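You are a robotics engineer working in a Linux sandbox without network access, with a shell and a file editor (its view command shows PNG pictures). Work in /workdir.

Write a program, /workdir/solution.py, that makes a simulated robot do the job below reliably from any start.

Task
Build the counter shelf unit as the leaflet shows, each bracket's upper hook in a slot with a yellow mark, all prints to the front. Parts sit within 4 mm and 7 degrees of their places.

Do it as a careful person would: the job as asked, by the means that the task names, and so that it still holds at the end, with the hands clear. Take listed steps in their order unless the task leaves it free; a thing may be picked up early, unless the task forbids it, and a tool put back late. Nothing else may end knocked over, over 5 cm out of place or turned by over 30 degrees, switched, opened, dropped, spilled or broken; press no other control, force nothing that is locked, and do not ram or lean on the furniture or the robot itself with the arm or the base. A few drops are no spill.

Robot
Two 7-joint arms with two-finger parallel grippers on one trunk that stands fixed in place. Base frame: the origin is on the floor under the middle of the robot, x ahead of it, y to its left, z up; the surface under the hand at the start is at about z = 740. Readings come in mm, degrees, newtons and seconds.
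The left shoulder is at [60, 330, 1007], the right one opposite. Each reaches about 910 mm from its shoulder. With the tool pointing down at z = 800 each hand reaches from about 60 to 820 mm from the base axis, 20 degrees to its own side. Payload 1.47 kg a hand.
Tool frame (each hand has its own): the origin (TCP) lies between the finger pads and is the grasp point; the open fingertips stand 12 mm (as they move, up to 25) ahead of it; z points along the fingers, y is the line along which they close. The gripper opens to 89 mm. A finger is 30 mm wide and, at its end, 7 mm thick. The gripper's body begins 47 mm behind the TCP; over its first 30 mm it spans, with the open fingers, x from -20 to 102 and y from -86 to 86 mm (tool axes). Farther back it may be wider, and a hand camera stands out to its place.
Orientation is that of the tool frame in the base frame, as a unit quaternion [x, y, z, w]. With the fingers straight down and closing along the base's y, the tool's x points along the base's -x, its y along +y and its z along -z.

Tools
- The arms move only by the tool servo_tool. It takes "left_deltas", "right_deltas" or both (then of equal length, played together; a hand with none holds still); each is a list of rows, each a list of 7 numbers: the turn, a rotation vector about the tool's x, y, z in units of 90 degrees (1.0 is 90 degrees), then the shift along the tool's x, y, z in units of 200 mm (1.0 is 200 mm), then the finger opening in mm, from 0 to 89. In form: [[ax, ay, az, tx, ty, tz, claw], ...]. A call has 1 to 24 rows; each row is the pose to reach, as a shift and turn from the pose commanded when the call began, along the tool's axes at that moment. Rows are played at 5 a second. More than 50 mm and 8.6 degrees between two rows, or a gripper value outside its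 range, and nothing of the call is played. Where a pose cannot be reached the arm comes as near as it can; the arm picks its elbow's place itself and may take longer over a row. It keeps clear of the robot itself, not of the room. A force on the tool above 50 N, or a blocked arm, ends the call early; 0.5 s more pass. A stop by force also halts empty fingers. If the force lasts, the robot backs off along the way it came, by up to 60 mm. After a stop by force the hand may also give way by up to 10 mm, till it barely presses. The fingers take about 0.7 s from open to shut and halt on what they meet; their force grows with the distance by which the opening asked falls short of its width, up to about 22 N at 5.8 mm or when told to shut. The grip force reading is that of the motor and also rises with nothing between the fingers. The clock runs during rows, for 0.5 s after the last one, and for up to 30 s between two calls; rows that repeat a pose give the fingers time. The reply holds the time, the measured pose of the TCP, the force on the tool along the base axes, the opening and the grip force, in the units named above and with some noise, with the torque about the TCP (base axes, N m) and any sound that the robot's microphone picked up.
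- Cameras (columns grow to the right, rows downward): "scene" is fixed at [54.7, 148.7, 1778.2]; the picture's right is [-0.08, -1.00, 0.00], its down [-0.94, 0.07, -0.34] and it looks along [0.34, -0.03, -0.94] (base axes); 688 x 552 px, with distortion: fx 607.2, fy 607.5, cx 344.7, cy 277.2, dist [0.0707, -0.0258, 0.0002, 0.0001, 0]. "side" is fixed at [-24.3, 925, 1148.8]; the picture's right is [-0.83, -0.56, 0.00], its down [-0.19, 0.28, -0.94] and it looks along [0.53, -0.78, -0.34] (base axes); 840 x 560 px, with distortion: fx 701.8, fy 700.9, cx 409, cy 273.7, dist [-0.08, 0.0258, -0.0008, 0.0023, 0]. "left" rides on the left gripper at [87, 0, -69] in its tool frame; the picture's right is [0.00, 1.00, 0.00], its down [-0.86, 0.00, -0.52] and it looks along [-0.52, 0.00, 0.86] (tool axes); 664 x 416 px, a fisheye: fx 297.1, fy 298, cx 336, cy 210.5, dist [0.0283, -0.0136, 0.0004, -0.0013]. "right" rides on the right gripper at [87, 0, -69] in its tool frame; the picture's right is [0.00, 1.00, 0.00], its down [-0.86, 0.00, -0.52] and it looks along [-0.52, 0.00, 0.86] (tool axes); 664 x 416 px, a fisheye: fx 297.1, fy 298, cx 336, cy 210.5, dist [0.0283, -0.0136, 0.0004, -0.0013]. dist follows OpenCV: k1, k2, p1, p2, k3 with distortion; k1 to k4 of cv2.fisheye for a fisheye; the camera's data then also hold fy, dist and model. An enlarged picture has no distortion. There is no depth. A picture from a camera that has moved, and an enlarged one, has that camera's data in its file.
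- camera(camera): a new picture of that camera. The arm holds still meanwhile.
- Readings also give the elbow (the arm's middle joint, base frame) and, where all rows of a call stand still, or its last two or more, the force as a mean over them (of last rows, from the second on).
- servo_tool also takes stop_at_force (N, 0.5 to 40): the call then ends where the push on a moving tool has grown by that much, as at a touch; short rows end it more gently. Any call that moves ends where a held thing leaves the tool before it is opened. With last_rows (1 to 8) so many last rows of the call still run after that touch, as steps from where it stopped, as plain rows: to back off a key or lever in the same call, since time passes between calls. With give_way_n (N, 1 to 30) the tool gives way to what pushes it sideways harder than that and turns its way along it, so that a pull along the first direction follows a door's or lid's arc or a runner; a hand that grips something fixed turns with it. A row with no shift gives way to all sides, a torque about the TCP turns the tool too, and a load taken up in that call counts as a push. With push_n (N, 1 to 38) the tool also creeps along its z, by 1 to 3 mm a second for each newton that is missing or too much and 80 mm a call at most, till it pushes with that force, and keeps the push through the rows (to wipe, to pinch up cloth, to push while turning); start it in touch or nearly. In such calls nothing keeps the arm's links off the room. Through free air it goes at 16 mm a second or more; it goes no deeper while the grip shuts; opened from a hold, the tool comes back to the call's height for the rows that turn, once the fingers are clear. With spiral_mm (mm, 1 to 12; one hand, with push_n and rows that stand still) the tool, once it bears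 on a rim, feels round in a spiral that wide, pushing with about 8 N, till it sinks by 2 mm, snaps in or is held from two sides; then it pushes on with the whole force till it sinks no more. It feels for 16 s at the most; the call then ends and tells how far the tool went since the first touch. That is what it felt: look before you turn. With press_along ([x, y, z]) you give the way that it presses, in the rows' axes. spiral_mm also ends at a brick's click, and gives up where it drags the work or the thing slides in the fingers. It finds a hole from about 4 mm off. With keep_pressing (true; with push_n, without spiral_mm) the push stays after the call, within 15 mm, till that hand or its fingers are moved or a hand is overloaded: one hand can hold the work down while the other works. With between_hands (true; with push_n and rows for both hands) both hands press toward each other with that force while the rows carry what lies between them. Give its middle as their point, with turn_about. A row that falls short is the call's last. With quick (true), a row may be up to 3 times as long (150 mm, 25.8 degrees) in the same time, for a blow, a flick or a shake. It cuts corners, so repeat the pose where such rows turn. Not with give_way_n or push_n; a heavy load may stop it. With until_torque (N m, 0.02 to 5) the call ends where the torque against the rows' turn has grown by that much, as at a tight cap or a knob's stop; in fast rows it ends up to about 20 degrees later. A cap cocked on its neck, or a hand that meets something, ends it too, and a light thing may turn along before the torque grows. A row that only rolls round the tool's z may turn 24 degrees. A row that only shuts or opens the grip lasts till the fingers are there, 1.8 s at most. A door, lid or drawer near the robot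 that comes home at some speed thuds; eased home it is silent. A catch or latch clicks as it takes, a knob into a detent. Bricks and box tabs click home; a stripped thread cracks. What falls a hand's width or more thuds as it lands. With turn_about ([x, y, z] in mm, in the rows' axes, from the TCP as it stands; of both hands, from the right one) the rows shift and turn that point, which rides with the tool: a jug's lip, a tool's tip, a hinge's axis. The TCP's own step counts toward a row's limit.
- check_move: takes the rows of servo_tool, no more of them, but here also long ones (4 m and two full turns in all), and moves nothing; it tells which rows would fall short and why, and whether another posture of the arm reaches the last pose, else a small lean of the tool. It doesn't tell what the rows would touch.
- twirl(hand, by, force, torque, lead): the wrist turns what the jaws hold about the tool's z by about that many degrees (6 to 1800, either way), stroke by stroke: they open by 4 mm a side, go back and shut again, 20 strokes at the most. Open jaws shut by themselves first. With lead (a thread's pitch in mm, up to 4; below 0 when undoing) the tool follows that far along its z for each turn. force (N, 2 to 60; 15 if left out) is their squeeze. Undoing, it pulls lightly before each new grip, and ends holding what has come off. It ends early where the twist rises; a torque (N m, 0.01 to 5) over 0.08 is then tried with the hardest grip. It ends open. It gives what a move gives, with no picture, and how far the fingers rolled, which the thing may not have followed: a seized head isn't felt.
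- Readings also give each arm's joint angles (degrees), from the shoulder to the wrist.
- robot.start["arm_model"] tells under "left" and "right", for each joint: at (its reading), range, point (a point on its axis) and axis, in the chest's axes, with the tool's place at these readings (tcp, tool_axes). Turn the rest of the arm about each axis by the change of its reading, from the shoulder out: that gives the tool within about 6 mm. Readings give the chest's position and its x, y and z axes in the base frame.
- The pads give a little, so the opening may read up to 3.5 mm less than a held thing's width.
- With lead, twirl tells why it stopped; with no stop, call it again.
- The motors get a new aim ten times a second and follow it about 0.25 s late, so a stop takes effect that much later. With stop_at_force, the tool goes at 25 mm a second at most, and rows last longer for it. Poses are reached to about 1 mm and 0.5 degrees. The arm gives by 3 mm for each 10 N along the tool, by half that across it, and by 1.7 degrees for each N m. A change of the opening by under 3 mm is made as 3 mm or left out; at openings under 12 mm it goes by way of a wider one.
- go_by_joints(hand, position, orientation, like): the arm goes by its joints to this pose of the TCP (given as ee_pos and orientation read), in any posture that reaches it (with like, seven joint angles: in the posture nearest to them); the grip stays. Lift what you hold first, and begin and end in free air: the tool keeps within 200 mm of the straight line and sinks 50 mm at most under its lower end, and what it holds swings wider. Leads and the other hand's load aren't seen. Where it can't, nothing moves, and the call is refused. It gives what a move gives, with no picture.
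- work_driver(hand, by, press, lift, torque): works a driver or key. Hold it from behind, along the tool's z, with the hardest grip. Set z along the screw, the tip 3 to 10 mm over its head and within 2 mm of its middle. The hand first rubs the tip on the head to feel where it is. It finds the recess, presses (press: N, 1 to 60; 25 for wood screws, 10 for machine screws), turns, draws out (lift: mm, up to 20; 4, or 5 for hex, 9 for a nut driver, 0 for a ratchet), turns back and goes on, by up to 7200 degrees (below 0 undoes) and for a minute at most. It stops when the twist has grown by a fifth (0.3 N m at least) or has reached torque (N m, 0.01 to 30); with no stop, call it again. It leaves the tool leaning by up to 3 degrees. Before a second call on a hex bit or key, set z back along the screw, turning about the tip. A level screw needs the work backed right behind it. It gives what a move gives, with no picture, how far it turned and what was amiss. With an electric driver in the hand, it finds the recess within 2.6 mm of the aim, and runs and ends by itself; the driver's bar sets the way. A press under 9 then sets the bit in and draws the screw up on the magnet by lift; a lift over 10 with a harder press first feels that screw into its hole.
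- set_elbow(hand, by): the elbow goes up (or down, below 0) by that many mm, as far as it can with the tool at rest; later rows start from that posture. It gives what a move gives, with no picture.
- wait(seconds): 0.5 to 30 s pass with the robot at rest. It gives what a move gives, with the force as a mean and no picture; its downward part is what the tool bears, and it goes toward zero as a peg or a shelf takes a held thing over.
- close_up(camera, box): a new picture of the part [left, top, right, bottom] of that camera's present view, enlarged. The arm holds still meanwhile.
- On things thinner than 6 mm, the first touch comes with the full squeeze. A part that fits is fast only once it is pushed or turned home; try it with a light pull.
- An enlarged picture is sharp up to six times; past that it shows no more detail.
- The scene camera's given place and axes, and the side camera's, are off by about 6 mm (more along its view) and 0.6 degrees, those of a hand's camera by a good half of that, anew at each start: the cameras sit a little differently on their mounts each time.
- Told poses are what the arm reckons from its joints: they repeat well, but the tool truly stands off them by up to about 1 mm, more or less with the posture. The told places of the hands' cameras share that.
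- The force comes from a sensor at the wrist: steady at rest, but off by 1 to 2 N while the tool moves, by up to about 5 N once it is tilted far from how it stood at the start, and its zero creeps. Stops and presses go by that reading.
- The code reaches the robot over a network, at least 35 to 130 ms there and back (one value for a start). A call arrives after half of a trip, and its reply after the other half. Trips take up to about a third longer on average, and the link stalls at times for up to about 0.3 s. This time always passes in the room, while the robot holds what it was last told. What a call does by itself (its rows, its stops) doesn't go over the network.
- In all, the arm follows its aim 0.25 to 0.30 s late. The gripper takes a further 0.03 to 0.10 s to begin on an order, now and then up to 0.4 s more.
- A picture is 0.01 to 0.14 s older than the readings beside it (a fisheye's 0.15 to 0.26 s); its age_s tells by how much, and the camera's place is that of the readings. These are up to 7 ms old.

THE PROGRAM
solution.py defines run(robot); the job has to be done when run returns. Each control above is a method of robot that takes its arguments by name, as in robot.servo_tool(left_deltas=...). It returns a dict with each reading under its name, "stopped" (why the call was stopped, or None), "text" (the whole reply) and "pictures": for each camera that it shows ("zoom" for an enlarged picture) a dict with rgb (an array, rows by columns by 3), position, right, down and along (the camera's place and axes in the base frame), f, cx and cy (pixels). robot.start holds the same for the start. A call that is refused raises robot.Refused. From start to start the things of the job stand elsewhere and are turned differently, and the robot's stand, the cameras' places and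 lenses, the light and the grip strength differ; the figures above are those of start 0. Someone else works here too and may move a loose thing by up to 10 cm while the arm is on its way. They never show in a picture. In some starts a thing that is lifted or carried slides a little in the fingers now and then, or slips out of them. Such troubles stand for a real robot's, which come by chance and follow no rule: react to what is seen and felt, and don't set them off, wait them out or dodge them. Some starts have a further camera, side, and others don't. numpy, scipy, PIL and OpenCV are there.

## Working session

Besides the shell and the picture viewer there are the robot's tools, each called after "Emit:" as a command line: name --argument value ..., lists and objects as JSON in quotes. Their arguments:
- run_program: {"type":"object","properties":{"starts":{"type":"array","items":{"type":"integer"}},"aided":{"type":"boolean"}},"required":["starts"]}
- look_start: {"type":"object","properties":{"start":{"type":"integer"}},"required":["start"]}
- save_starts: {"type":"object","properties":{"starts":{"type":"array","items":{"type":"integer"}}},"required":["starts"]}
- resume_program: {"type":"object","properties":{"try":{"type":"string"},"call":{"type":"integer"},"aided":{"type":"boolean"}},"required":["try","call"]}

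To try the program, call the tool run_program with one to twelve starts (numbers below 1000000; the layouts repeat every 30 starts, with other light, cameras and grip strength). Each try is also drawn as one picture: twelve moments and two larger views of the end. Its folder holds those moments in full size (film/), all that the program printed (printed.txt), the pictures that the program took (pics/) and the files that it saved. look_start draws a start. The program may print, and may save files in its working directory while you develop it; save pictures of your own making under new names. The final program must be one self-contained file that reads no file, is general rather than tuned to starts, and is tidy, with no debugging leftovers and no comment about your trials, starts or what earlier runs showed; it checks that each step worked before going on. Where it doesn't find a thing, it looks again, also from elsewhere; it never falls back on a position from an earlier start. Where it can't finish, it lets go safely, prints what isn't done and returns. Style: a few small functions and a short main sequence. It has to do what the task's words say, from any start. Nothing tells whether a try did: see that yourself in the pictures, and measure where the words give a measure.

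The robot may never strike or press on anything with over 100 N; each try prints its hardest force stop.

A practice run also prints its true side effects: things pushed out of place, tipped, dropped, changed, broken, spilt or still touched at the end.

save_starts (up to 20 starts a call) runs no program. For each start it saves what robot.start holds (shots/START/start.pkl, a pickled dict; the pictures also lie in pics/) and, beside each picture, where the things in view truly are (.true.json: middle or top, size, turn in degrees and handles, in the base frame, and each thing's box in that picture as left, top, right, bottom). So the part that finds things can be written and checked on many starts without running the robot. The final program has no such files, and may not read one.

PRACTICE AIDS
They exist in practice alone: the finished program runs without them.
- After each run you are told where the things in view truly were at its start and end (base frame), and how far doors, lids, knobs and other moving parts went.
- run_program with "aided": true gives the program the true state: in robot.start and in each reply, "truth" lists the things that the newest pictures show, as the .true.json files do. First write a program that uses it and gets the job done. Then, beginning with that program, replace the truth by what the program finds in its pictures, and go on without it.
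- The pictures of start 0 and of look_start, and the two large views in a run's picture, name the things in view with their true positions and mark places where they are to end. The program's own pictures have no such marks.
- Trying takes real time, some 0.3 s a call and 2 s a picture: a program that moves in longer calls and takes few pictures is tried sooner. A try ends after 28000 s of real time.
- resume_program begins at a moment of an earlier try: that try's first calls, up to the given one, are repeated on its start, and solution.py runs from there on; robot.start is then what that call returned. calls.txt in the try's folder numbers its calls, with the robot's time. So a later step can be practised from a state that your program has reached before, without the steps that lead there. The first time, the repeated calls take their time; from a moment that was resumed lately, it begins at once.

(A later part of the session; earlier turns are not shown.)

```bash
cd /workdir && ls && cat b.sh && wc -l src/* && cat runs/032_start142/log.txt | tail -40
```

```text
b.sh
old
pics
runs
shots
solution.py
src
src_022
start0
w
#!/bin/bash
# b.sh x1  -> experiment build; b.sh dev -> full + recorder; b.sh -> final (lines ending in #D dropped)
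cd /workdir
if [ -z "$1" ]; then cat src/*.py | grep -v '#D$' > solution.py
elif [ "$1" = dev ]; then cat src/*.py w/rec.py > solution.py
else cat src/*.py w/$1.py w/rec.py > solution.py; fi
python3 -c "import ast;ast.parse(open('/workdir/solution.py').read())"; wc -l solution.py
   73 src/a_head.py
  145 src/b_shapes.py
  184 src/c_fit.py
  170 src/d_hand.py
  128 src/e_plan.py
  316 src/f_find.py
  257 src/g_bench.py
  233 src/h_grasp.py
  308 src/i_work.py
   64 src/j_job.py
 1878 total
[-39.9, -115.5, 73.9, 168.2, -175.3, 75.3, 89.2]
  unwind left [-39.9, -115.5, 73.9, 168.2, -175.3, 75.3, 89.2] [  15.  -50.   -2.  144. -125.   75.   89.]
  unwind left [-39.9, -115.5, 73.9, 168.2, -175.3, 75.3, 89.2] [  15.  -50.  -52.  168. -175.   92.   89.]
  unwind left [-39.9, -115.5, 73.9, 168.2, -175.3, 75.3, 89.2] [-23.  -7.  74. 119. -74.  92.  37.]
  unwind left [-39.9, -115.5, 73.9, 168.2, -175.3, 75.3, 89.2] [  15.   -7.  -52.  144. -175.   85.    2.]
  unwind left [-39.9, -115.5, 73.9, 168.2, -175.3, 75.3, 89.2] [ -23.  -50.   -2.  144. -175.   92.   37.]
  unwind left [-39.9, -115.5, 73.9, 168.2, -175.3, 75.3, 89.2] [  15.  -50.   36.  168. -175.   92.   89.]
  unwind left [14.9, -50.3, 36.0, 168.2, -175.7, 92.1, 89.2] [  15.   -7.  -52.  144. -176.   92.    2.]
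  unwind left [14.9, -50.3, 36.0, 168.2, -175.7, 92.1, 89.2] [ 15.  -7. -52.  87.  -6.  92.   2.]
  unwind left [14.9, -50.3, 36.0, 168.2, -175.7, 92.1, 89.2] [  15.  -50.  -17.  144. -176.   92.    2.]
  unwind left [14.9, -50.3, 36.0, 168.2, -175.7, 92.1, 89.2] [ 15.  -7. -52.  87.  -6.  92.   2.]
  unwind left [14.9, -50.3, 36.0, 168.2, -175.7, 92.1, 89.2] [ 15.  -7. -17.  87. -74.  92.   2.]
  unwind left [14.9, -50.3, 36.0, 168.2, -175.7, 92.1, 89.2] [ 15.  -7. -52.  87.  -6.  92.   2.]
  unwind left [14.9, -50.3, 36.0, 168.2, -175.7, 92.1, 89.2] [  15.  -24.   10.  144. -125.   92.   63.]
end [14.1, -24.4, 10.3, 143.7, -124.4, 91.6, 63.4] [-106.17  288.29 -125.58   71.08   99.3    32.59] 2
calls 263 sim 609.1 real 9 cpu 1
```

```bash
cd /workdir && cat src/a_head.py src/b_shapes.py src/c_fit.py
```

```text
"""Build the counter shelf unit of the leaflet.

Every part is found with the hand cameras by fitting its edges, taken, carried along a
checked path, felt into its place and looked at again.  Lengths are in mm, angles in degrees.
Poses are 4 x 4 matrices; a part's own x runs along it, y to its back and z up.
"""
import collections
import contextlib
import functools
import itertools

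import cv2
import numpy as np
from numpy.linalg import inv, norm
from scipy.optimize import least_squares
from scipy.spatial import KDTree
from scipy.spatial.transform import Rotation

TABLE = 740.0
UP = np.array([0.0, 0.0, 1.0])
FOUND = 0.42            # the share of its edges that a thing must show
RANDOM = np.random.default_rng(0)


class Trouble(Exception):
    """A step did not work."""


class Lost(Trouble):
    """A thing is not where it was thought to be."""


class Refusal(Trouble):
    """The robot would not make a move."""


# ---------------------------------------------------------------- poses

def pose(x=0.0, y=0.0, z=0.0, rx=0.0, ry=0.0, rz=0.0):
    """A shift and a rotation vector as a matrix."""
    matrix = np.eye(4)
    matrix[:3, :3] = cv2.Rodrigues(np.radians([rx, ry, rz]))[0]
    matrix[:3, 3] = x, y, z
    return matrix


def vector(matrix):
    """The six numbers that pose() takes."""
    return np.r_[matrix[:3, 3], Rotation.from_matrix(matrix[:3, :3]).as_rotvec(degrees=True)]


def frame(origin, axes):
    matrix = np.eye(4)
    matrix[:3, :3] = np.transpose(axes)
    matrix[:3, 3] = origin
    return matrix


def apply(matrix, points):
    return np.asarray(points, float) @ matrix[:3, :3].T + matrix[:3, 3]


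def unit(v):
    return v / (norm(v, axis=-1, keepdims=True) + 1e-9)


def heading(v):
    return np.degrees(np.arctan2(v[1], v[0]))


def wrapped(angle):
    return (angle + 180) % 360 - 180


# ---------------------------------------------------------------- shapes

def box(x, y, z):
    """A box from its three ranges; a single number is a range about zero."""
    return np.transpose([(-r, r) if np.isscalar(r) else sorted(r) for r in (x, y, z)]).astype(float)


def gaps(points, boxes):
    """About how far each point lies outside the nearest of the boxes; below zero inside one."""
    return np.maximum(boxes[:, 0] - points[:, None], points[:, None] - boxes[:, 1]).max(-1).min(-1)


def loop(*corners):
    return [(a, b) for a, b in zip(corners, corners[1:] + corners[:1])]


def rim(x, y, z):
    """The edges of a level rectangle."""
    (x0, y0, _), (x1, y1, _) = box(x, y, 0)
    return loop((x0, y0, z), (x1, y0, z), (x1, y1, z), (x0, y1, z))


def wires(x, y, z):
    """The twelve edges of a box."""
    low, high = rim(x, y, z[0]), rim(x, y, z[1])
    return low + high + [(a[0], b[0]) for a, b in zip(low, high)]


def about(middle, half):
    return middle - half, middle + half


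def plate(outline, half):
    """The edges of an upright plate with an outline in x and z."""
    faces = [loop(*[(x, y, z) for x, z in outline]) for y in (-half, half)]
    return faces[0] + faces[1] + [(a[0], b[0]) for a, b in zip(*faces)]


class Shape:
    """Boxes that hide and obstruct, and edges, cut into short pieces, that show in pictures."""

    def __init__(self, blocks=(), boxes=(), edges=(), piece=3.0):
        self.boxes = np.array([box(*b) for b in (*blocks, *boxes)])
        pieces = []
        for a, b in [*edges, *(e for block in blocks for e in wires(*block))]:
            stops = np.linspace(a, b, max(1, round(norm(np.subtract(b, a)) / piece)) + 1)
            pieces += zip(stops[:-1], stops[1:])
        self.edges = np.array(pieces)
        self.bounds = np.array([self.boxes[:, 0].min(0), self.boxes[:, 1].max(0)])


class Thing:
    """A part of some kind at some pose; match tells how well the pictures bore that out."""

    def __init__(self, kind, place):
        self.kind, self.shape, self.pose = kind, SHAPES[kind], place
        self.match, self.inspected, self.marks = 0.0, False, np.zeros(len(SLOTS))

    def middle(self):
        return apply(self.pose, self.shape.bounds.mean(0))

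    def corners(self, margin=0.0):
        return apply(self.pose, list(itertools.product(*(self.shape.bounds + [[-margin], [margin]]).T)))


def fingertip(opening):
    return 25.5 - 13 * (opening / 89) ** 2


def finger_boxes(opening):
    """The fingers and the palm in the tool's frame."""
    tip, gap = fingertip(opening), opening / 2
    links = [(15.5, gap, 7.5, (tip - 40, tip)), (8, gap, 14, (tip - 40, tip - 9)), (15, gap, 19, (tip - 50, tip - 39)),
             (13, 0.6 * gap, 0.4 * gap + 32, (-47, tip - 48)), (7, gap, 59 - 0.38 * gap, (-75, tip - 57))]
    return np.array([box(27, 51, (-77, -46))]
                    + [box(x, (s * y, s * (y + thick)), z) for x, y, thick, z in links for s in SIDES])


BODY = np.array([box(34, 51, (-150, -77)), box((-59, -34), 18, (-119, -79)), box(42, 42, (-290, -150)),
                 box((73, 103), 22, (-80, -65)), box((73, 110), 22, (-99, -77)), box((34, 85), 12, (-125, -90))])
CAMERA = frame((87, 0, -69), [(0, 1, 0), (-0.8555, 0, -0.5178), (-0.5178, 0, 0.8555)])
POST, POST_TOP, FLOOR = 105.0, 232.0, 8.0       # sockets from the middle, an upright's length, a socket's floor
SLOTS = 60.0 + 22.0 * np.arange(8)              # the slots' middles over an upright's foot
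SIDES = (-1, 1)
BRACKET = [(-87.5, 0), (-7.5, 0), (-5.3, -2.2), (-5.3, -6), (0, -6), (0, -7), (7, -7), (9, -9), (9, -19.3),
           (3.5, -19.3), (3.5, -13.8), (0, -13.8), (0, -29), (7, -29), (9, -31), (9, -41.3), (3.5, -41.3),
           (3.5, -35.8), (0, -35.8), (0, -41.8), (-12, -41.8), (-87.5, -12)]


def channel(x, y, floor):
    """Boxes and edges of a funnel-mouthed channel with the given outer ranges."""
    (x0, y0, _), (x1, y1, _) = box(x, y, 0)
    mouth = floor + 15.6
    slot = rim((x0 + 3.4, x1 - 3.4), (y0 + 3.4, y1 - 3.4), mouth - 3)
    walls = [(x, (y0, y0 + 1)), (x, (y1 - 1, y1)), ((x0, x0 + 1), y), ((x1 - 1, x1), y)]
    return [(x, y, (floor, mouth - 3))] + [(*wall, (floor, mouth)) for wall in walls], rim(x, y, mouth) + slot


def base_shape():
    boxes, edges = channel(99.8, about(-104.9, 5.15), 19.2)
    blocks = [(90, 7.7, (3, 43))] + [(about(s * POST, 14.85), 14.85, (3, 43)) for s in SIDES]
    edges += rim(124.6, (-112.5, -17.4), 19) + [e for s in SIDES for e in rim(about(s * POST, 10.2), 10.2, 43)]
    return Shape(blocks, boxes + [(124.6, (-112.5, -17.4), (0, 19)), (125, (-114, 16), (0, 3))], edges)


def upright_shape():
    lips = [((s * 10, s * 17), (t * 2.4, t * 5), (40, POST_TOP)) for s in SIDES for t in SIDES]
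    slots = [e for z in SLOTS for e in loop(*[(x, -10, z + h) for x, h in ((-2.5, -8), (2.5, -8), (2.5, 8), (-2.5, 8))])]
    return Shape([(10, 10, (0, POST_TOP)), *lips], edges=rim(7.35, 7.35, POST_TOP) + slots, piece=4.0)


def shelf_shape():
    boxes, edges = [(111.4, 45.8, (0, 14.6))], []
    for x, y in [(99.8, (-45.8, -36))] + [(about(s * 35, 5.05), (-36, 41)) for s in SIDES]:
        boxes, edges = (a + b for a, b in zip((boxes, edges), channel(x, y, 14.5)))
    edges += [((s * 111.4, -45.8, 0), (s * 111.4, 45.8, 0)) for s in SIDES] + rim(111.4, 45.8, 14.6)
    return Shape([(99.9, (42.9, 45.9), (14.6, 33.8))], boxes, edges)


def header_shape():
    feet = [(about(s * POST, r), r, z) for s in SIDES for r, z in ((10, (12, 17)), (6.5, (0, 12)))]
    return Shape([(120, 2, (17, 72)), *feet])


def leaflet_shape():
    """An A3 sheet that leans back by 30 degrees, with the lines between its pictures."""
    def spot(x, up):
        return x, up * 0.5, up * 0.866

    edges = [(spot(x, 17), spot(x, 273)) for x in (-200, -100, 0, 100, 200)]
    edges += [(spot(-200, up), spot(200, up)) for up in (17, 102, 188, 273)]
    edges += loop(spot(-210, 8), spot(210, 8), spot(210, 305), spot(-210, 305))
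    return Shape((), [(210, (up * 0.5 + 1, 155), (0, up * 0.866)) for up in range(20, 310, 15)], edges, 12.0)


SHAPES = {
    "leaflet": leaflet_shape(), "plate rack": Shape([(150.3, 105, (0, 17.5))], piece=6.0),
    "small rack": Shape([(126, 57.7, (0, 22))], piece=6.0), "holder": Shape([(122.2, 25, (0, 18.3))], piece=6.0),
    "base": base_shape(), "upright": upright_shape(), "shelf": shelf_shape(), "header": header_shape(),
    "fence": Shape([(94.5, 1.5, (0, 30))]), "panel": Shape([(93.5, 1.5, (0, 97))]), "divider": Shape([(33, 1.5, (0, 40))], piece=2.0),
    "bracket": Shape(edges=plate(BRACKET, 1.5), piece=2.0, boxes=[
        ((x, -5.3), 1.5, (z, 0)) for x, z in ((-87.5, -12), (-68, -19.5), (-49, -27), (-30, -34.5))]
        + [((-12, 0), 1.5, (-41.8, -6)), ((0, 9), 1.5, (-19.3, -7)), ((0, 9), 1.5, (-41.3, -29))]),
}

# ---------------------------------------------------------------- pictures and edge fitting

class View:
    """A picture of a hand camera.  Blocks are the poses and boxes of whatever the hands put in its way."""

    def __init__(self, picture, hand, tool, blocks):
        self.picture, self.hand, self.tool, self.blocks = picture, hand, tool, blocks

    def rgb(self):
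        return cv2.GaussianBlur(self.picture["rgb"].astype(np.float32), (0, 0), 0.7)

    def camera(self, mount=None):
        """The camera's pose, corrected for how it really sits on the hand."""
        return self.tool @ CAMERA @ pose(*(self.hand.mount if mount is None else mount))

    def project(self, points, mount=None):
        return pixels(self.picture, apply(inv(self.camera(mount)), points))

    def sees(self, points, things):
        """Which points lie in the picture, hidden neither by the things nor by the hand."""
        camera = self.camera()
        local = apply(inv(camera), points)
        size = np.array(self.picture["rgb"].shape[1::-1])
        spots = pixels(self.picture, local)
        seen = (unit(local)[:, 2] > 0.48) & ((spots > 4) & (spots < size - 5)).all(1)
        for place, boxes in [(t.pose, t.shape.boxes) for t in things] + self.blocks:
            back = inv(place)
            seen[seen] = ~crosses(apply(back, camera[:3, 3]), apply(back, points[seen]), boxes)
        return seen

    def sample(self, image, spots):
        spots = spots.astype(np.float32)
        return cv2.remap(image, spots[..., 0], spots[..., 1], cv2.INTER_LINEAR, None, cv2.BORDER_REPLICATE)


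def pixels(lens, local):
    """Where points in the camera's own axes lie in its picture."""
    flat = local[..., :2] / np.maximum(local[..., 2:], 1e-3)
    if lens.get("model") == "fisheye":
        radius = norm(flat, axis=-1, keepdims=True) + 1e-9
        angle = np.arctan(radius)
        flat = flat / radius * angle * np.polyval([*lens["dist"][::-1], 1], angle ** 2)
    return flat * [lens["f"], lens.get("fy", lens["f"])] + [lens["cx"], lens["cy"]]


def crosses(eye, points, boxes):
    """Whether the line from the eye to each point passes through one of the boxes."""
    enter, leave = 0, 1
    for rays, low, high in zip((points - eye + 1e-9).T, (boxes[:, 0] + 0.15 - eye).T, (boxes[:, 1] - 0.15 - eye).T):
        low, high = low[:, None] / rays, high[:, None] / rays
        enter, leave = np.maximum(enter, np.minimum(low, high)), np.minimum(leave, np.maximum(low, high))
    return (enter < leave).any(0)


class Probe:
    """The edges that a picture shows across the visible edges of a thing's model."""

    def __init__(self, view, thing, others, spread):
        ends = apply(thing.pose, thing.shape.edges)
        seen = view.sees(ends.mean(1), [thing, *others])
        span = np.diff(view.project(ends), axis=1)[:, 0]
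        keep = np.flatnonzero(seen & (norm(span, axis=1) > 0.8))
        keep = keep[np.linspace(0, len(keep) - 1, min(len(keep), 500)).astype(int)]
        self.view, self.count, self.points = view, len(keep), thing.shape.edges[keep].mean(1)
        self.normals = unit(span[keep]) @ [[0, 1], [-1, 0]]
        self.spots = view.project(apply(thing.pose, self.points))
        self.slopes = np.stack([self.moved(thing.pose @ pose(*step)) for step in np.eye(6) * 0.1], 1) * 10
        if self.count:
            self.scale = np.median(norm(self.slopes[:, :3], axis=1))
            self.reach = int(np.clip(2.8 * norm(self.slopes * spread, axis=1).max(), 8, 150))
            self.find_edges(span[keep])

    def moved(self, place):
        """How far each model point moves across its edge, in pixels."""
        return ((self.view.project(apply(place, self.points)) - self.spots) * self.normals).sum(1)

    def find_edges(self, span):
        steps = np.arange(-self.reach - 2, self.reach + 3)[:, None]
        lines = self.spots[:, None] + steps * self.normals[:, None]
        along = unit(span) * np.clip(norm(span, axis=1), 6, 16)[:, None]
        rgb = np.stack([self.view.sample(self.view.rgb, lines + k * along[:, None]) for k in np.linspace(-0.5, 0.5, 5)])
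        change = rgb[:, :, 2:] - rgb[:, :, :-2]
        change = (norm(change.mean(0), axis=-1) - 0.5 * norm(change.std(0), axis=-1)).clip(0)
        before, here, after = change[:, :-2], change[:, 1:-1], change[:, 2:]
        contrast = here / (rgb.mean((0, 3))[:, 2:-2] + 30)
        peak = (here > before) & (here >= after) & (contrast > 0.012)
        self.strength = np.where(peak, contrast / (contrast + 0.08), 0).astype(np.float32)
        self.offset = steps[2:-2, 0] + np.where(peak, (after - before) / (2 * (2 * here - before - after) + 1e-9), 0)

    def score(self, steps, slack):
        """For each of many small steps of the thing, how well its edges then lie on the picture's."""
        width = max(0.8, slack * self.scale)
        near = self.strength.copy()
        for k in range(1, min(int(2.5 * width) + 1, self.reach)):
            faded = self.strength * np.exp(-0.5 * (k / width) ** 2)
            near[:, k:] = np.maximum(near[:, k:], faded[:, :-k])
            near[:, :-k] = np.maximum(near[:, :-k], faded[:, k:])
        near -= 0.7 * cv2.blur(near, (int(10 * width) | 1, 1))
        columns = np.float32(self.slopes) @ np.float32(steps.T) + np.float32(self.reach)
        rows = np.repeat(np.arange(self.count, dtype=np.float32)[:, None], len(steps), 1)
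        return np.float32(self.share) @ cv2.remap(near, columns, rows, cv2.INTER_NEAREST, None, cv2.BORDER_REPLICATE)

    def nearest(self, expected, slack):
        """The offset of the edge that best answers each model point, and its weight."""
        width = max(0.9, slack * self.scale)
        merit = self.strength * np.exp(-0.5 * ((self.offset - expected[:, None]) / width) ** 2)
        best = np.arange(self.count), merit.argmax(1)
        return self.offset[best], merit[best]


def weigh(probes, spread):
    """Share out the say among the model points: more to those that few others can stand in for."""
    slopes = np.vstack([p.slopes / p.scale for p in probes]) * spread
    leverage = (slopes @ inv(slopes.T @ slopes + 2 * np.eye(6)) * slopes).sum(1)
    shares = np.minimum(leverage, 0.2) + 2 / len(leverage)
    for p, share in zip(probes, np.split(shares / shares.sum(), np.cumsum([p.count for p in probes]))):
        p.share = share


def search(probes, prior, spread):
    """The step of the thing, within about the spread of the prior step, that suits the pictures best."""
    slopes = np.vstack([p.slopes * spread / p.scale * np.sqrt(p.share)[:, None] for p in probes])
    _, sway, axes = np.linalg.svd(slopes, full_matrices=False)
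    expected = axes @ (prior / spread)
    steps, slack = RANDOM.normal(size=(2000, 6)) + expected, max(0.25 * sway[0], 0.8)
    steps[:100] = 0
    while True:
        merit = sum(p.score(steps @ axes * spread, slack) for p in probes) - 0.004 * ((steps - expected) ** 2).sum(1)
        best = steps[np.argsort(-merit)[:50]]
        if slack < 0.2:
            return best[0] @ axes * spread
        dice = RANDOM.random((1000, 6))
        noise = np.where(dice < 0.08, 1.3, (dice < 0.4) * np.minimum(slack / (sway + 1e-6), 0.5))
        steps = np.vstack([best, np.repeat(best, 20, 0) + RANDOM.normal(size=(1000, 6)) * noise])
        slack *= 0.75


def settle(probes, prior, spread):
    """Least squares on the nearest edges; prior is the step that leads back to the expected state."""
    step = np.zeros(len(spread))
    for slack in (0.6, 0.5, 0.4, 0.3, 0.3, 0.3):
        matrix, right = np.diag(spread ** -2.0), prior / spread ** 2
        for p in probes:
            offset, weight = p.nearest(p.slopes @ step, slack)
            weight = 0.15 * weight / (0.5 + 0.4 * p.scale) ** 2
            matrix, right = matrix + (p.slopes.T * weight) @ p.slopes, right + p.slopes.T @ (weight * offset)
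        step = np.linalg.solve(matrix, right)
    return step


def fit(thing, views, others, spread):
    """A copy of the thing, moved onto its edges in the views, with the share of them that were found."""
    spread = np.maximum(np.array(spread, float), 1e-3)
    found = Thing(thing.kind, thing.pose)
    for method, reach in ((search, spread), (search, spread), (settle, spread.clip(0, 0.5)), (settle, spread.clip(0, 0.5))):
        probes = [p for p in (Probe(view, found, others, reach) for view in views) if p.count >= 6]
        if not probes:
            return found
        weigh(probes, spread)
        step = method(probes, vector(inv(found.pose) @ thing.pose), spread)
        found.pose = found.pose @ pose(*step)
    found.match = float(sum(p.nearest(p.slopes @ step, 0.4)[1] @ p.share for p in probes))
    return found


def calibrate(hand, base, views, others):
    """Fit the seat of a hand's camera together with the pose of the base, which lies level on the table."""
    level = pose(*base.pose[:2, 3], TABLE, rz=heading(base.pose[:2, 0]))
    points, state = apply(inv(base.pose), base.corners()), np.zeros(12)
    spread = np.array([10, 10, 1, 0.1, 0.1, 3, 3.5, 3.5, 4, 0.35, 0.35, 0.35])

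    def misfit(state):
        corners = apply(level @ pose(*state[:6]), points)
        errors = [(view.project(corners, state[6:]) - spot) / view.picture["f"] / 0.004 for view, spot in zip(views, spots)]
        return np.r_[np.ravel([e / np.sqrt(1 + norm(e) / 2) for e in errors]), state / spread]

    base.pose = level
    for shift, turn, tries in ((12, 1.0, 3), (5, 0.7, 2), (2, 0.4, 1)):
        fits = [[fit(base, [view], others, (shift, shift, 0.4 * shift, 0.4, 0.4, turn)) for _ in range(tries)] for view in views]
        spots = [view.project(max(found, key=lambda t: t.match).corners()) for view, found in zip(views, fits)]
        state = least_squares(misfit, state).x
        base.pose, hand.mount = level @ pose(*state[:6]), state[6:]
```

```bash
cd /workdir && cat src/d_hand.py src/e_plan.py
```

```text
# ---------------------------------------------------------------- the hands

def tool_pose(position, camera_side, lean=0.0):
    """Fingers down, the camera toward a compass angle; lean swings the fingers toward the camera's side."""
    return pose(*position, rz=camera_side) @ pose(ry=-lean) @ pose(rx=180)


class Turn:
    """The way from one orientation to another: the fingers swing the short way as the tool spins, by whole turns more if asked."""

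    def __init__(self, start, goal, turns=0):
        *_, z, w = Rotation.from_matrix(start[:3, :3].T @ goal[:3, :3]).as_quat()
        self.start, self.twist = start, wrapped(2 * np.degrees(np.arctan2(z, w))) + 360 * turns
        self.swing = vector(inv(start) @ goal @ pose(rz=-self.twist))[3:]
        self.angle = np.hypot(self.twist, norm(self.swing))

    def path(self, stops, step):
        """Poses along straight lines between stops, each a position and a share of the turn."""
        rows = []
        for a, b in zip(stops, stops[1:]):
            count = int(max(norm(b[:3] - a[:3]) / step, abs(b[3] - a[3]) * self.angle / 7.5)) + 1
            rows += list(np.linspace(a, b, count + 1)[1:])
        rows = np.array(rows)
        turned = (Rotation.from_rotvec(rows[:, 3:] * self.swing, degrees=True)
                  * Rotation.from_rotvec(rows[:, 3:] * [0, 0, self.twist], degrees=True))
        path = np.tile(np.eye(4), (len(rows), 1, 1))
        path[:, :3, :3], path[:, :3, 3] = self.start[:3, :3] @ turned.as_matrix(), rows[:, :3]
        return path


def glide(start, goal, step=45.0, turns=0):
    return Turn(start, goal, turns).path([np.r_[start[:3, 3], 0], np.r_[goal[:3, 3], 1]], step)


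class Hand:
    """One arm with its gripper and camera."""

    POSTURE = [15, -7, -52, 87, -6, 92, 2]      # the joints at home: out to the side and high up

    def __init__(self, robot, name):
        self.robot, self.name = robot, name
        self.side = 1 if name == "left" else -1
        self.chest, self.model = frame(robot.start["chest position"], robot.start["chest axes"]), robot.start["arm_model"][name]
        self.shoulder, self.lens = apply(self.chest, self.model["point"][0]), robot.start["pictures"][name]
        self.mount, self.claw, self.load, self.grasp = np.zeros(6), 89.0, None, None
        self.home = self.reckon(self.POSTURE)
        self.mate, self.shunned = None, []
        self.read(robot.start)

    def call(self, control, **arguments):
        try:
            reply = getattr(self.robot, control)(**arguments)
        except self.robot.Refused as refusal:
            raise Refusal(f"the robot refused: {refusal}") from None
        for hand in sorted((self, self.mate), key=lambda h: bool(h.load)):
            hand.read(reply)

    def read(self, reply):
        reading = {key[len(self.name) + 1:]: value for key, value in reply.items() if key.startswith(self.name)}
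        self.pose = frame(reading["ee_pos"], Rotation.from_quat(reading["orientation"]).as_matrix().T)
        self.force, self.opening = np.array(reading["force"]), reading["opening"]
        self.joints, self.elbow, self.stopped = reading["joint angles"], reading["elbow"], reply["stopped"]
        if self.load and (self.opening < self.grasp.width / 2 or "left the tool" in (self.stopped or "")):
            kind, self.load = self.load.kind, None
            raise Lost(f"the {kind} slipped from the fingers")

    def reckon(self, joints):
        """The tool's pose at the given joint angles."""
        place = self.chest
        for point, axis, angle in zip(self.model["point"], self.model["axis"], np.subtract(joints, self.model["at"])):
            place = place @ pose(*point, *np.multiply(axis, angle)) @ inv(pose(*point))
        return place @ frame(self.model["tcp"], self.model["tool_axes"])

    def posture(self, path):
        """For each pose, with the elbow up: wrist, elbow, stretch of the arm, and the wrist's bend, spin and roll."""
        path = np.reshape(path, (-1, 4, 4))
        along = path[:, :3, 2]
        heel = path[:, :3, 3] - 247 * along - self.shoulder
        forearm = unit(heel)
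        for _ in range(3):
            out = unit(forearm - (forearm * along).sum(1, keepdims=True) * along)
            wrist = heel - 76 * out
            stretch, ahead = norm(wrist, axis=1, keepdims=True), unit(wrist)
            above = unit(UP - ahead[:, 2:] * ahead)
            slope = np.arccos(np.clip((stretch ** 2 + 351 ** 2 - 298 ** 2) / (2 * 351 * stretch), -1, 1))
            forearm = np.cos(slope + 0.22) * ahead - np.sin(slope + 0.22) * above
        elbow = wrist - 351 * (np.cos(slope) * ahead - np.sin(slope) * above)
        bend = np.degrees(np.arccos((forearm * along).sum(1).clip(-1, 1)))
        spin = np.degrees(np.arctan2((out * path[:, :3, 1]).sum(1), (out * path[:, :3, 0]).sum(1)))
        roll = np.degrees(np.arccos((unit(np.cross(forearm, along)) * np.cross(above, ahead)).sum(1).clip(-1, 1)))
        return wrist + self.shoulder, elbow + self.shoulder, stretch[:, 0], bend, spin, roll

    def play(self, path, claw=None, **options):
        """Go through the poses; False if the robot stopped or fell short."""
        self.claw = self.claw if claw is None else claw
        for first in range(0, len(path), 24):
            steps = [vector(inv(self.pose) @ p) for p in path[first:first + 24]]
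            rows = [[*(s[3:] / 90), *(s[:3] / 200), self.claw] for s in steps]
            self.call("servo_tool", **{self.name + "_deltas": rows}, **options)
            short = vector(inv(self.pose) @ path[first:first + 24][-1])
            if self.stopped or norm(short[:3]) > 4 or norm(short[3:]) > 1:
                return False
        return True

    def move(self, goal, step=45.0, **options):
        return self.play(glide(self.pose, goal, step), **options)

    def shift(self, by, step=45.0, **options):
        return self.move(pose(*by) @ self.pose, step, **options)

    def close_in(self, goal, point=(0, 0, 0), tolerance=0.3):
        """Correct the pose until a point in the tool's frame is where the goal puts it."""
        for attempt in range(7):
            off = apply(goal, point) - apply(self.pose, point)
            if attempt < 2 and norm(vector(inv(goal) @ self.pose)[3:]) > 0.4:
                self.move(goal)
            elif norm(off) > tolerance:
                self.shift(off)
            else:
                break
        if norm(apply(goal, point) - apply(self.pose, point)) > 3:
            raise Trouble("the arm cannot get there")

    def held(self):
        """What the hand holds, in the base frame."""
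        return [Thing(self.load.kind, self.pose @ self.load.pose)] if self.load else []

    def points(self):
        """The skin of the hand and of what it holds, in the tool's frame."""
        if not self.load:
            return bare_hand(self.claw)
        return np.vstack([bare_hand(self.grasp.width), apply(self.load.pose, skin(self.load.shape.boxes))])

    def grip(self, claw):
        self.play([self.pose] * 2, claw)

    def raise_elbow(self):
        _, elbow, _, _, spin, _ = self.posture(self.pose)
        if elbow[0, 2] - self.elbow[2] > 35 and abs(spin[0]) < 155:
            self.call("set_elbow", hand=self.name, by=float(elbow[0, 2] - self.elbow[2]))

    def swing(self, joints):
        """Go to a posture by the joints, if the robot finds a way there."""
        goal = self.reckon(joints)
        with contextlib.suppress(Refusal):
            self.call("go_by_joints", hand=self.name, position=goal[:3, 3].tolist(),
                      orientation=Rotation.from_matrix(goal[:3, :3]).as_quat().tolist(), like=joints.tolist())

    def look(self, at=None):
        """A picture at rest: the whole view, or a close-up that takes in the given points."""
        self.call("wait", seconds=0.5)
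        if at is None:
            picture = self.robot.camera(camera=self.name)["pictures"][self.name]
        else:
            size = np.array(self.lens["rgb"].shape[1::-1])
            spots = pixels(self.lens, apply(inv(self.pose @ CAMERA @ pose(*self.mount)), at))
            low, high = np.clip(spots.min(0) - 6, 0, size), np.clip(spots.max(0) + 6, 0, size)
            half = np.minimum(max(50, (high - low).max() / 2), size / 2)
            middle = np.clip((low + high) / 2, half, size - half)
            frame_box = [int(v) for v in (*(middle - half), *(middle + half))]
            picture = self.robot.close_up(camera=self.name, box=frame_box)["pictures"]["zoom"]
        return self.view(self.pose, picture)

    def view(self, tool, picture=None):
        """The view from a pose, past the hand's own fingers and load and past the other hand."""
        blocks = [(tool, finger_boxes(self.opening))] + ([(tool @ self.load.pose, self.load.shape.boxes)] if self.load else [])
        blocks.append((self.mate.pose, np.vstack([BODY, finger_boxes(self.mate.opening)])))
        return View(picture or self.lens, self, tool, blocks)


# ---------------------------------------------------------------- keeping clear

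def skin(boxes, spacing=9.0):
    """Points all over the faces of the boxes."""
    points = []
    for low, high in boxes:
        axes = [np.linspace(a, b, int((b - a) / spacing) + 2) for a, b in zip(low, high)]
        grid = np.stack(np.meshgrid(*axes), -1).reshape(-1, 3)
        points.append(grid[((grid == low) | (grid == high)).any(1)])
    return np.vstack(points)


LIMB = skin([box(42, 42, 42)], 14)


class Relief:
    """How high the things stand over each spot of the table, widened by a few margins."""

    MARGINS, CELL, CORNER = (0, 3, 10, 24), 2.0, np.array([-100.0, -900.0])

    def __init__(self, things, area, floor, afloat):
        """Outside the area, where nothing is known, things are taken to stand tall.  Afloat are points in the air."""
        blocks = [apply(t.pose, list(itertools.product(*block.T))) for t in things for block in t.shape.boxes]
        heights, known = np.full((900, 650), TABLE, np.float32), np.zeros((900, 650), np.uint8)
        for corners in sorted(blocks, key=lambda c: c[:, 2].max()):
            cv2.fillConvexPoly(heights, self.outline(corners), float(corners[:, 2].max()))
        cv2.fillConvexPoly(known, self.outline(area), 1)
        heights = np.maximum(heights, np.where(cv2.dilate(known, np.ones((61, 61))), 0, TABLE + 170)).clip(floor).astype(np.float32)
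        discs = [cv2.getStructuringElement(cv2.MORPH_ELLIPSE, (m | 1, m | 1)) for m in self.MARGINS]
        self.layers = np.stack([cv2.dilate(heights, disc) + m for disc, m in zip(discs, self.MARGINS)])
        self.afloat = None if afloat is None else KDTree(afloat)
        self.brink = min((corners[:, 0].min() for corners in blocks), default=0)

    def outline(self, points):
        return cv2.convexHull(np.rint((points[:, :2] - self.CORNER) / self.CELL).astype(np.int32))

    def headroom(self, points):
        """For each margin, how high the points are above it."""
        x, y = np.moveaxis(np.rint((points[..., :2] - self.CORNER) / self.CELL).astype(int), -1, 0)
        return points[..., 2] - self.layers[:, y.clip(0, 899), x.clip(0, 649)]

    def crowding(self, points):
        """For each row of points, how many of the margins it breaks."""
        broken = (self.headroom(points) < 0).any(-1)
        if self.afloat:
            broken |= self.afloat.query(points, distance_upper_bound=40)[0].min(-1) < np.c_[list(self.MARGINS)] + 10
        return broken.sum(0)


@functools.cache
def bare_hand(claw, spared=4):
    """The skin of a hand, without so much of the fingertips."""
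    fingers = skin(finger_boxes(claw), 7)
    return np.vstack([skin(BODY), fingers[fingers[:, 2] < fingertip(claw) - spared]])


def strain(hand, path):
    """How awkward the poses are for the arm: 0 easy, 1 just possible."""
    wrist, _, stretch, bend, _, roll = hand.posture(path)
    path = np.reshape(path, (-1, 4, 4))
    links = np.stack([wrist, *(path[:, :3, 3] - back * path[:, :3, 2] for back in (80, 247))])
    gap = norm(links[..., :2] - hand.shoulder[:2] * [1, -1], axis=-1).min(0)
    return np.max([(stretch - 560) / 78, (215 - stretch) / 50, (45 - bend) / 25, (bend - 130) / 25, (roll - 55) / 60,
                   (260 - gap) / 60, 0 * gap], 0)


def skeleton(hand, path):
    """For each pose, points along the arm from the shoulder to the fingers."""
    path = np.reshape(path, (-1, 4, 4))
    wrist, elbow = hand.posture(path)[:2]
    joints = np.stack([0 * wrist + hand.shoulder, elbow, wrist, path[:, :3, 3] - 247 * path[:, :3, 2], path[:, :3, 3]], 1)
    return np.concatenate([joints[:, 1:] + share * (joints[:, :-1] - joints[:, 1:]) for share in (0, 0.25, 0.5, 0.75)], 1)


def arm_gap(hand, path, mate_path):
    """For each pose, how near the arm comes to the other arm at any of that one's poses."""
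    return norm(skeleton(hand, path)[:, :, None] - skeleton(hand.mate, mate_path).reshape(-1, 3), axis=-1).min((1, 2))


def crowding(hand, path, points, relief):
    """How many margins the hand and the forearm break at each pose."""
    path = np.reshape(path, (-1, 4, 4))
    wrist, elbow = hand.posture(path)[:2]
    limb = np.concatenate([(wrist + k * (elbow - wrist))[:, None] + LIMB for k in (0, 0.2, 0.4)], 1)
    body = points @ path[:, :3, :3].transpose(0, 2, 1) + path[:, None, :3, 3]
    return relief.crowding(np.concatenate([body, limb], 1))


def winding(hand, path):
    """The wrist's spin along a path that starts where the hand is."""
    spin = np.unwrap(hand.posture([hand.pose, *path])[4], period=360)
    return spin + 360 * np.round((hand.side * hand.joints[6] - spin[0]) / 360)


def route(hand, goal, relief):
    """A short path to the goal that the arm can follow, clear of all things; a load is kept well over the table."""
    points, ends = hand.points(), (np.r_[hand.pose[:3, 3], 0], np.r_[goal[:3, 3], 1])
    turn = min((Turn(hand.pose, goal, k) for k in (0, -1, 1)),
               key=lambda t: max(abs(winding(hand, t.path(ends, 45))[-1]), 185))
    limit = max(1.0, *strain(hand, [hand.pose, goal])) + 0.03
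    berth = min(220, *arm_gap(hand, [hand.pose, goal], hand.mate.pose)) - 5

    def cost(stops):
        path = turn.path([ends[0], *stops, ends[1]], 22)
        spin = np.abs(winding(hand, path))
        awkward = (strain(hand, path) - limit).clip(0).sum() + (spin - max(185, spin[0], spin[-1])).clip(0).sum() / 20
        awkward += (berth - arm_gap(hand, path, hand.mate.pose)).clip(0).sum() / 50
        broken = crowding(hand, path, points, relief)
        broken[0] = min(broken[0], 2)
        risky = np.array([0, 40, 400, 2000 if broken[-1] == 3 else 1e4, 1e4])[broken] + 0.3 * bool(hand.load) * (relief.brink + 110 - path[:, 0, 3]).clip(0)
        return 22 * len(path) + risky.sum() + (1e4 + 1e3 * awkward) * (awkward > 0)

    top = max(ends[0][2], ends[1][2])
    tries = [np.array([[*ends[0][:2], top + up, 0], [*ends[1][:2], top + up, 1]]) for up in (0, 40, 90, 160, 240)]
    tries = [np.linspace(*ends, 4)[1:3]] + tries
    ranked = sorted(((cost(stops), k) for k, stops in enumerate(tries)))
    for attempt in range(400):
        best = tries[ranked[0][1]]
        if ranked[0][0] < 22 * len(turn.path([ends[0], *best, ends[1]], 22)) + 100 + 5 * attempt:
            break
        stops = tries[ranked[RANDOM.integers(min(4, len(ranked)))][1]]
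        stops = stops + RANDOM.normal(size=(2, 4)) * [1, 1, 0.6, 0.004] * RANDOM.choice([15, 50, 120])
        tries.append(stops.clip([180, -620, TABLE, 0], [900, 640, 1300, 1]))
        ranked = sorted(ranked + [(cost(tries[-1]), len(tries) - 1)])
    if ranked[0][0] >= 1e4:
        raise Trouble("no free path")
    return turn.path([ends[0], *tries[ranked[0][1]], ends[1]], 45)
```

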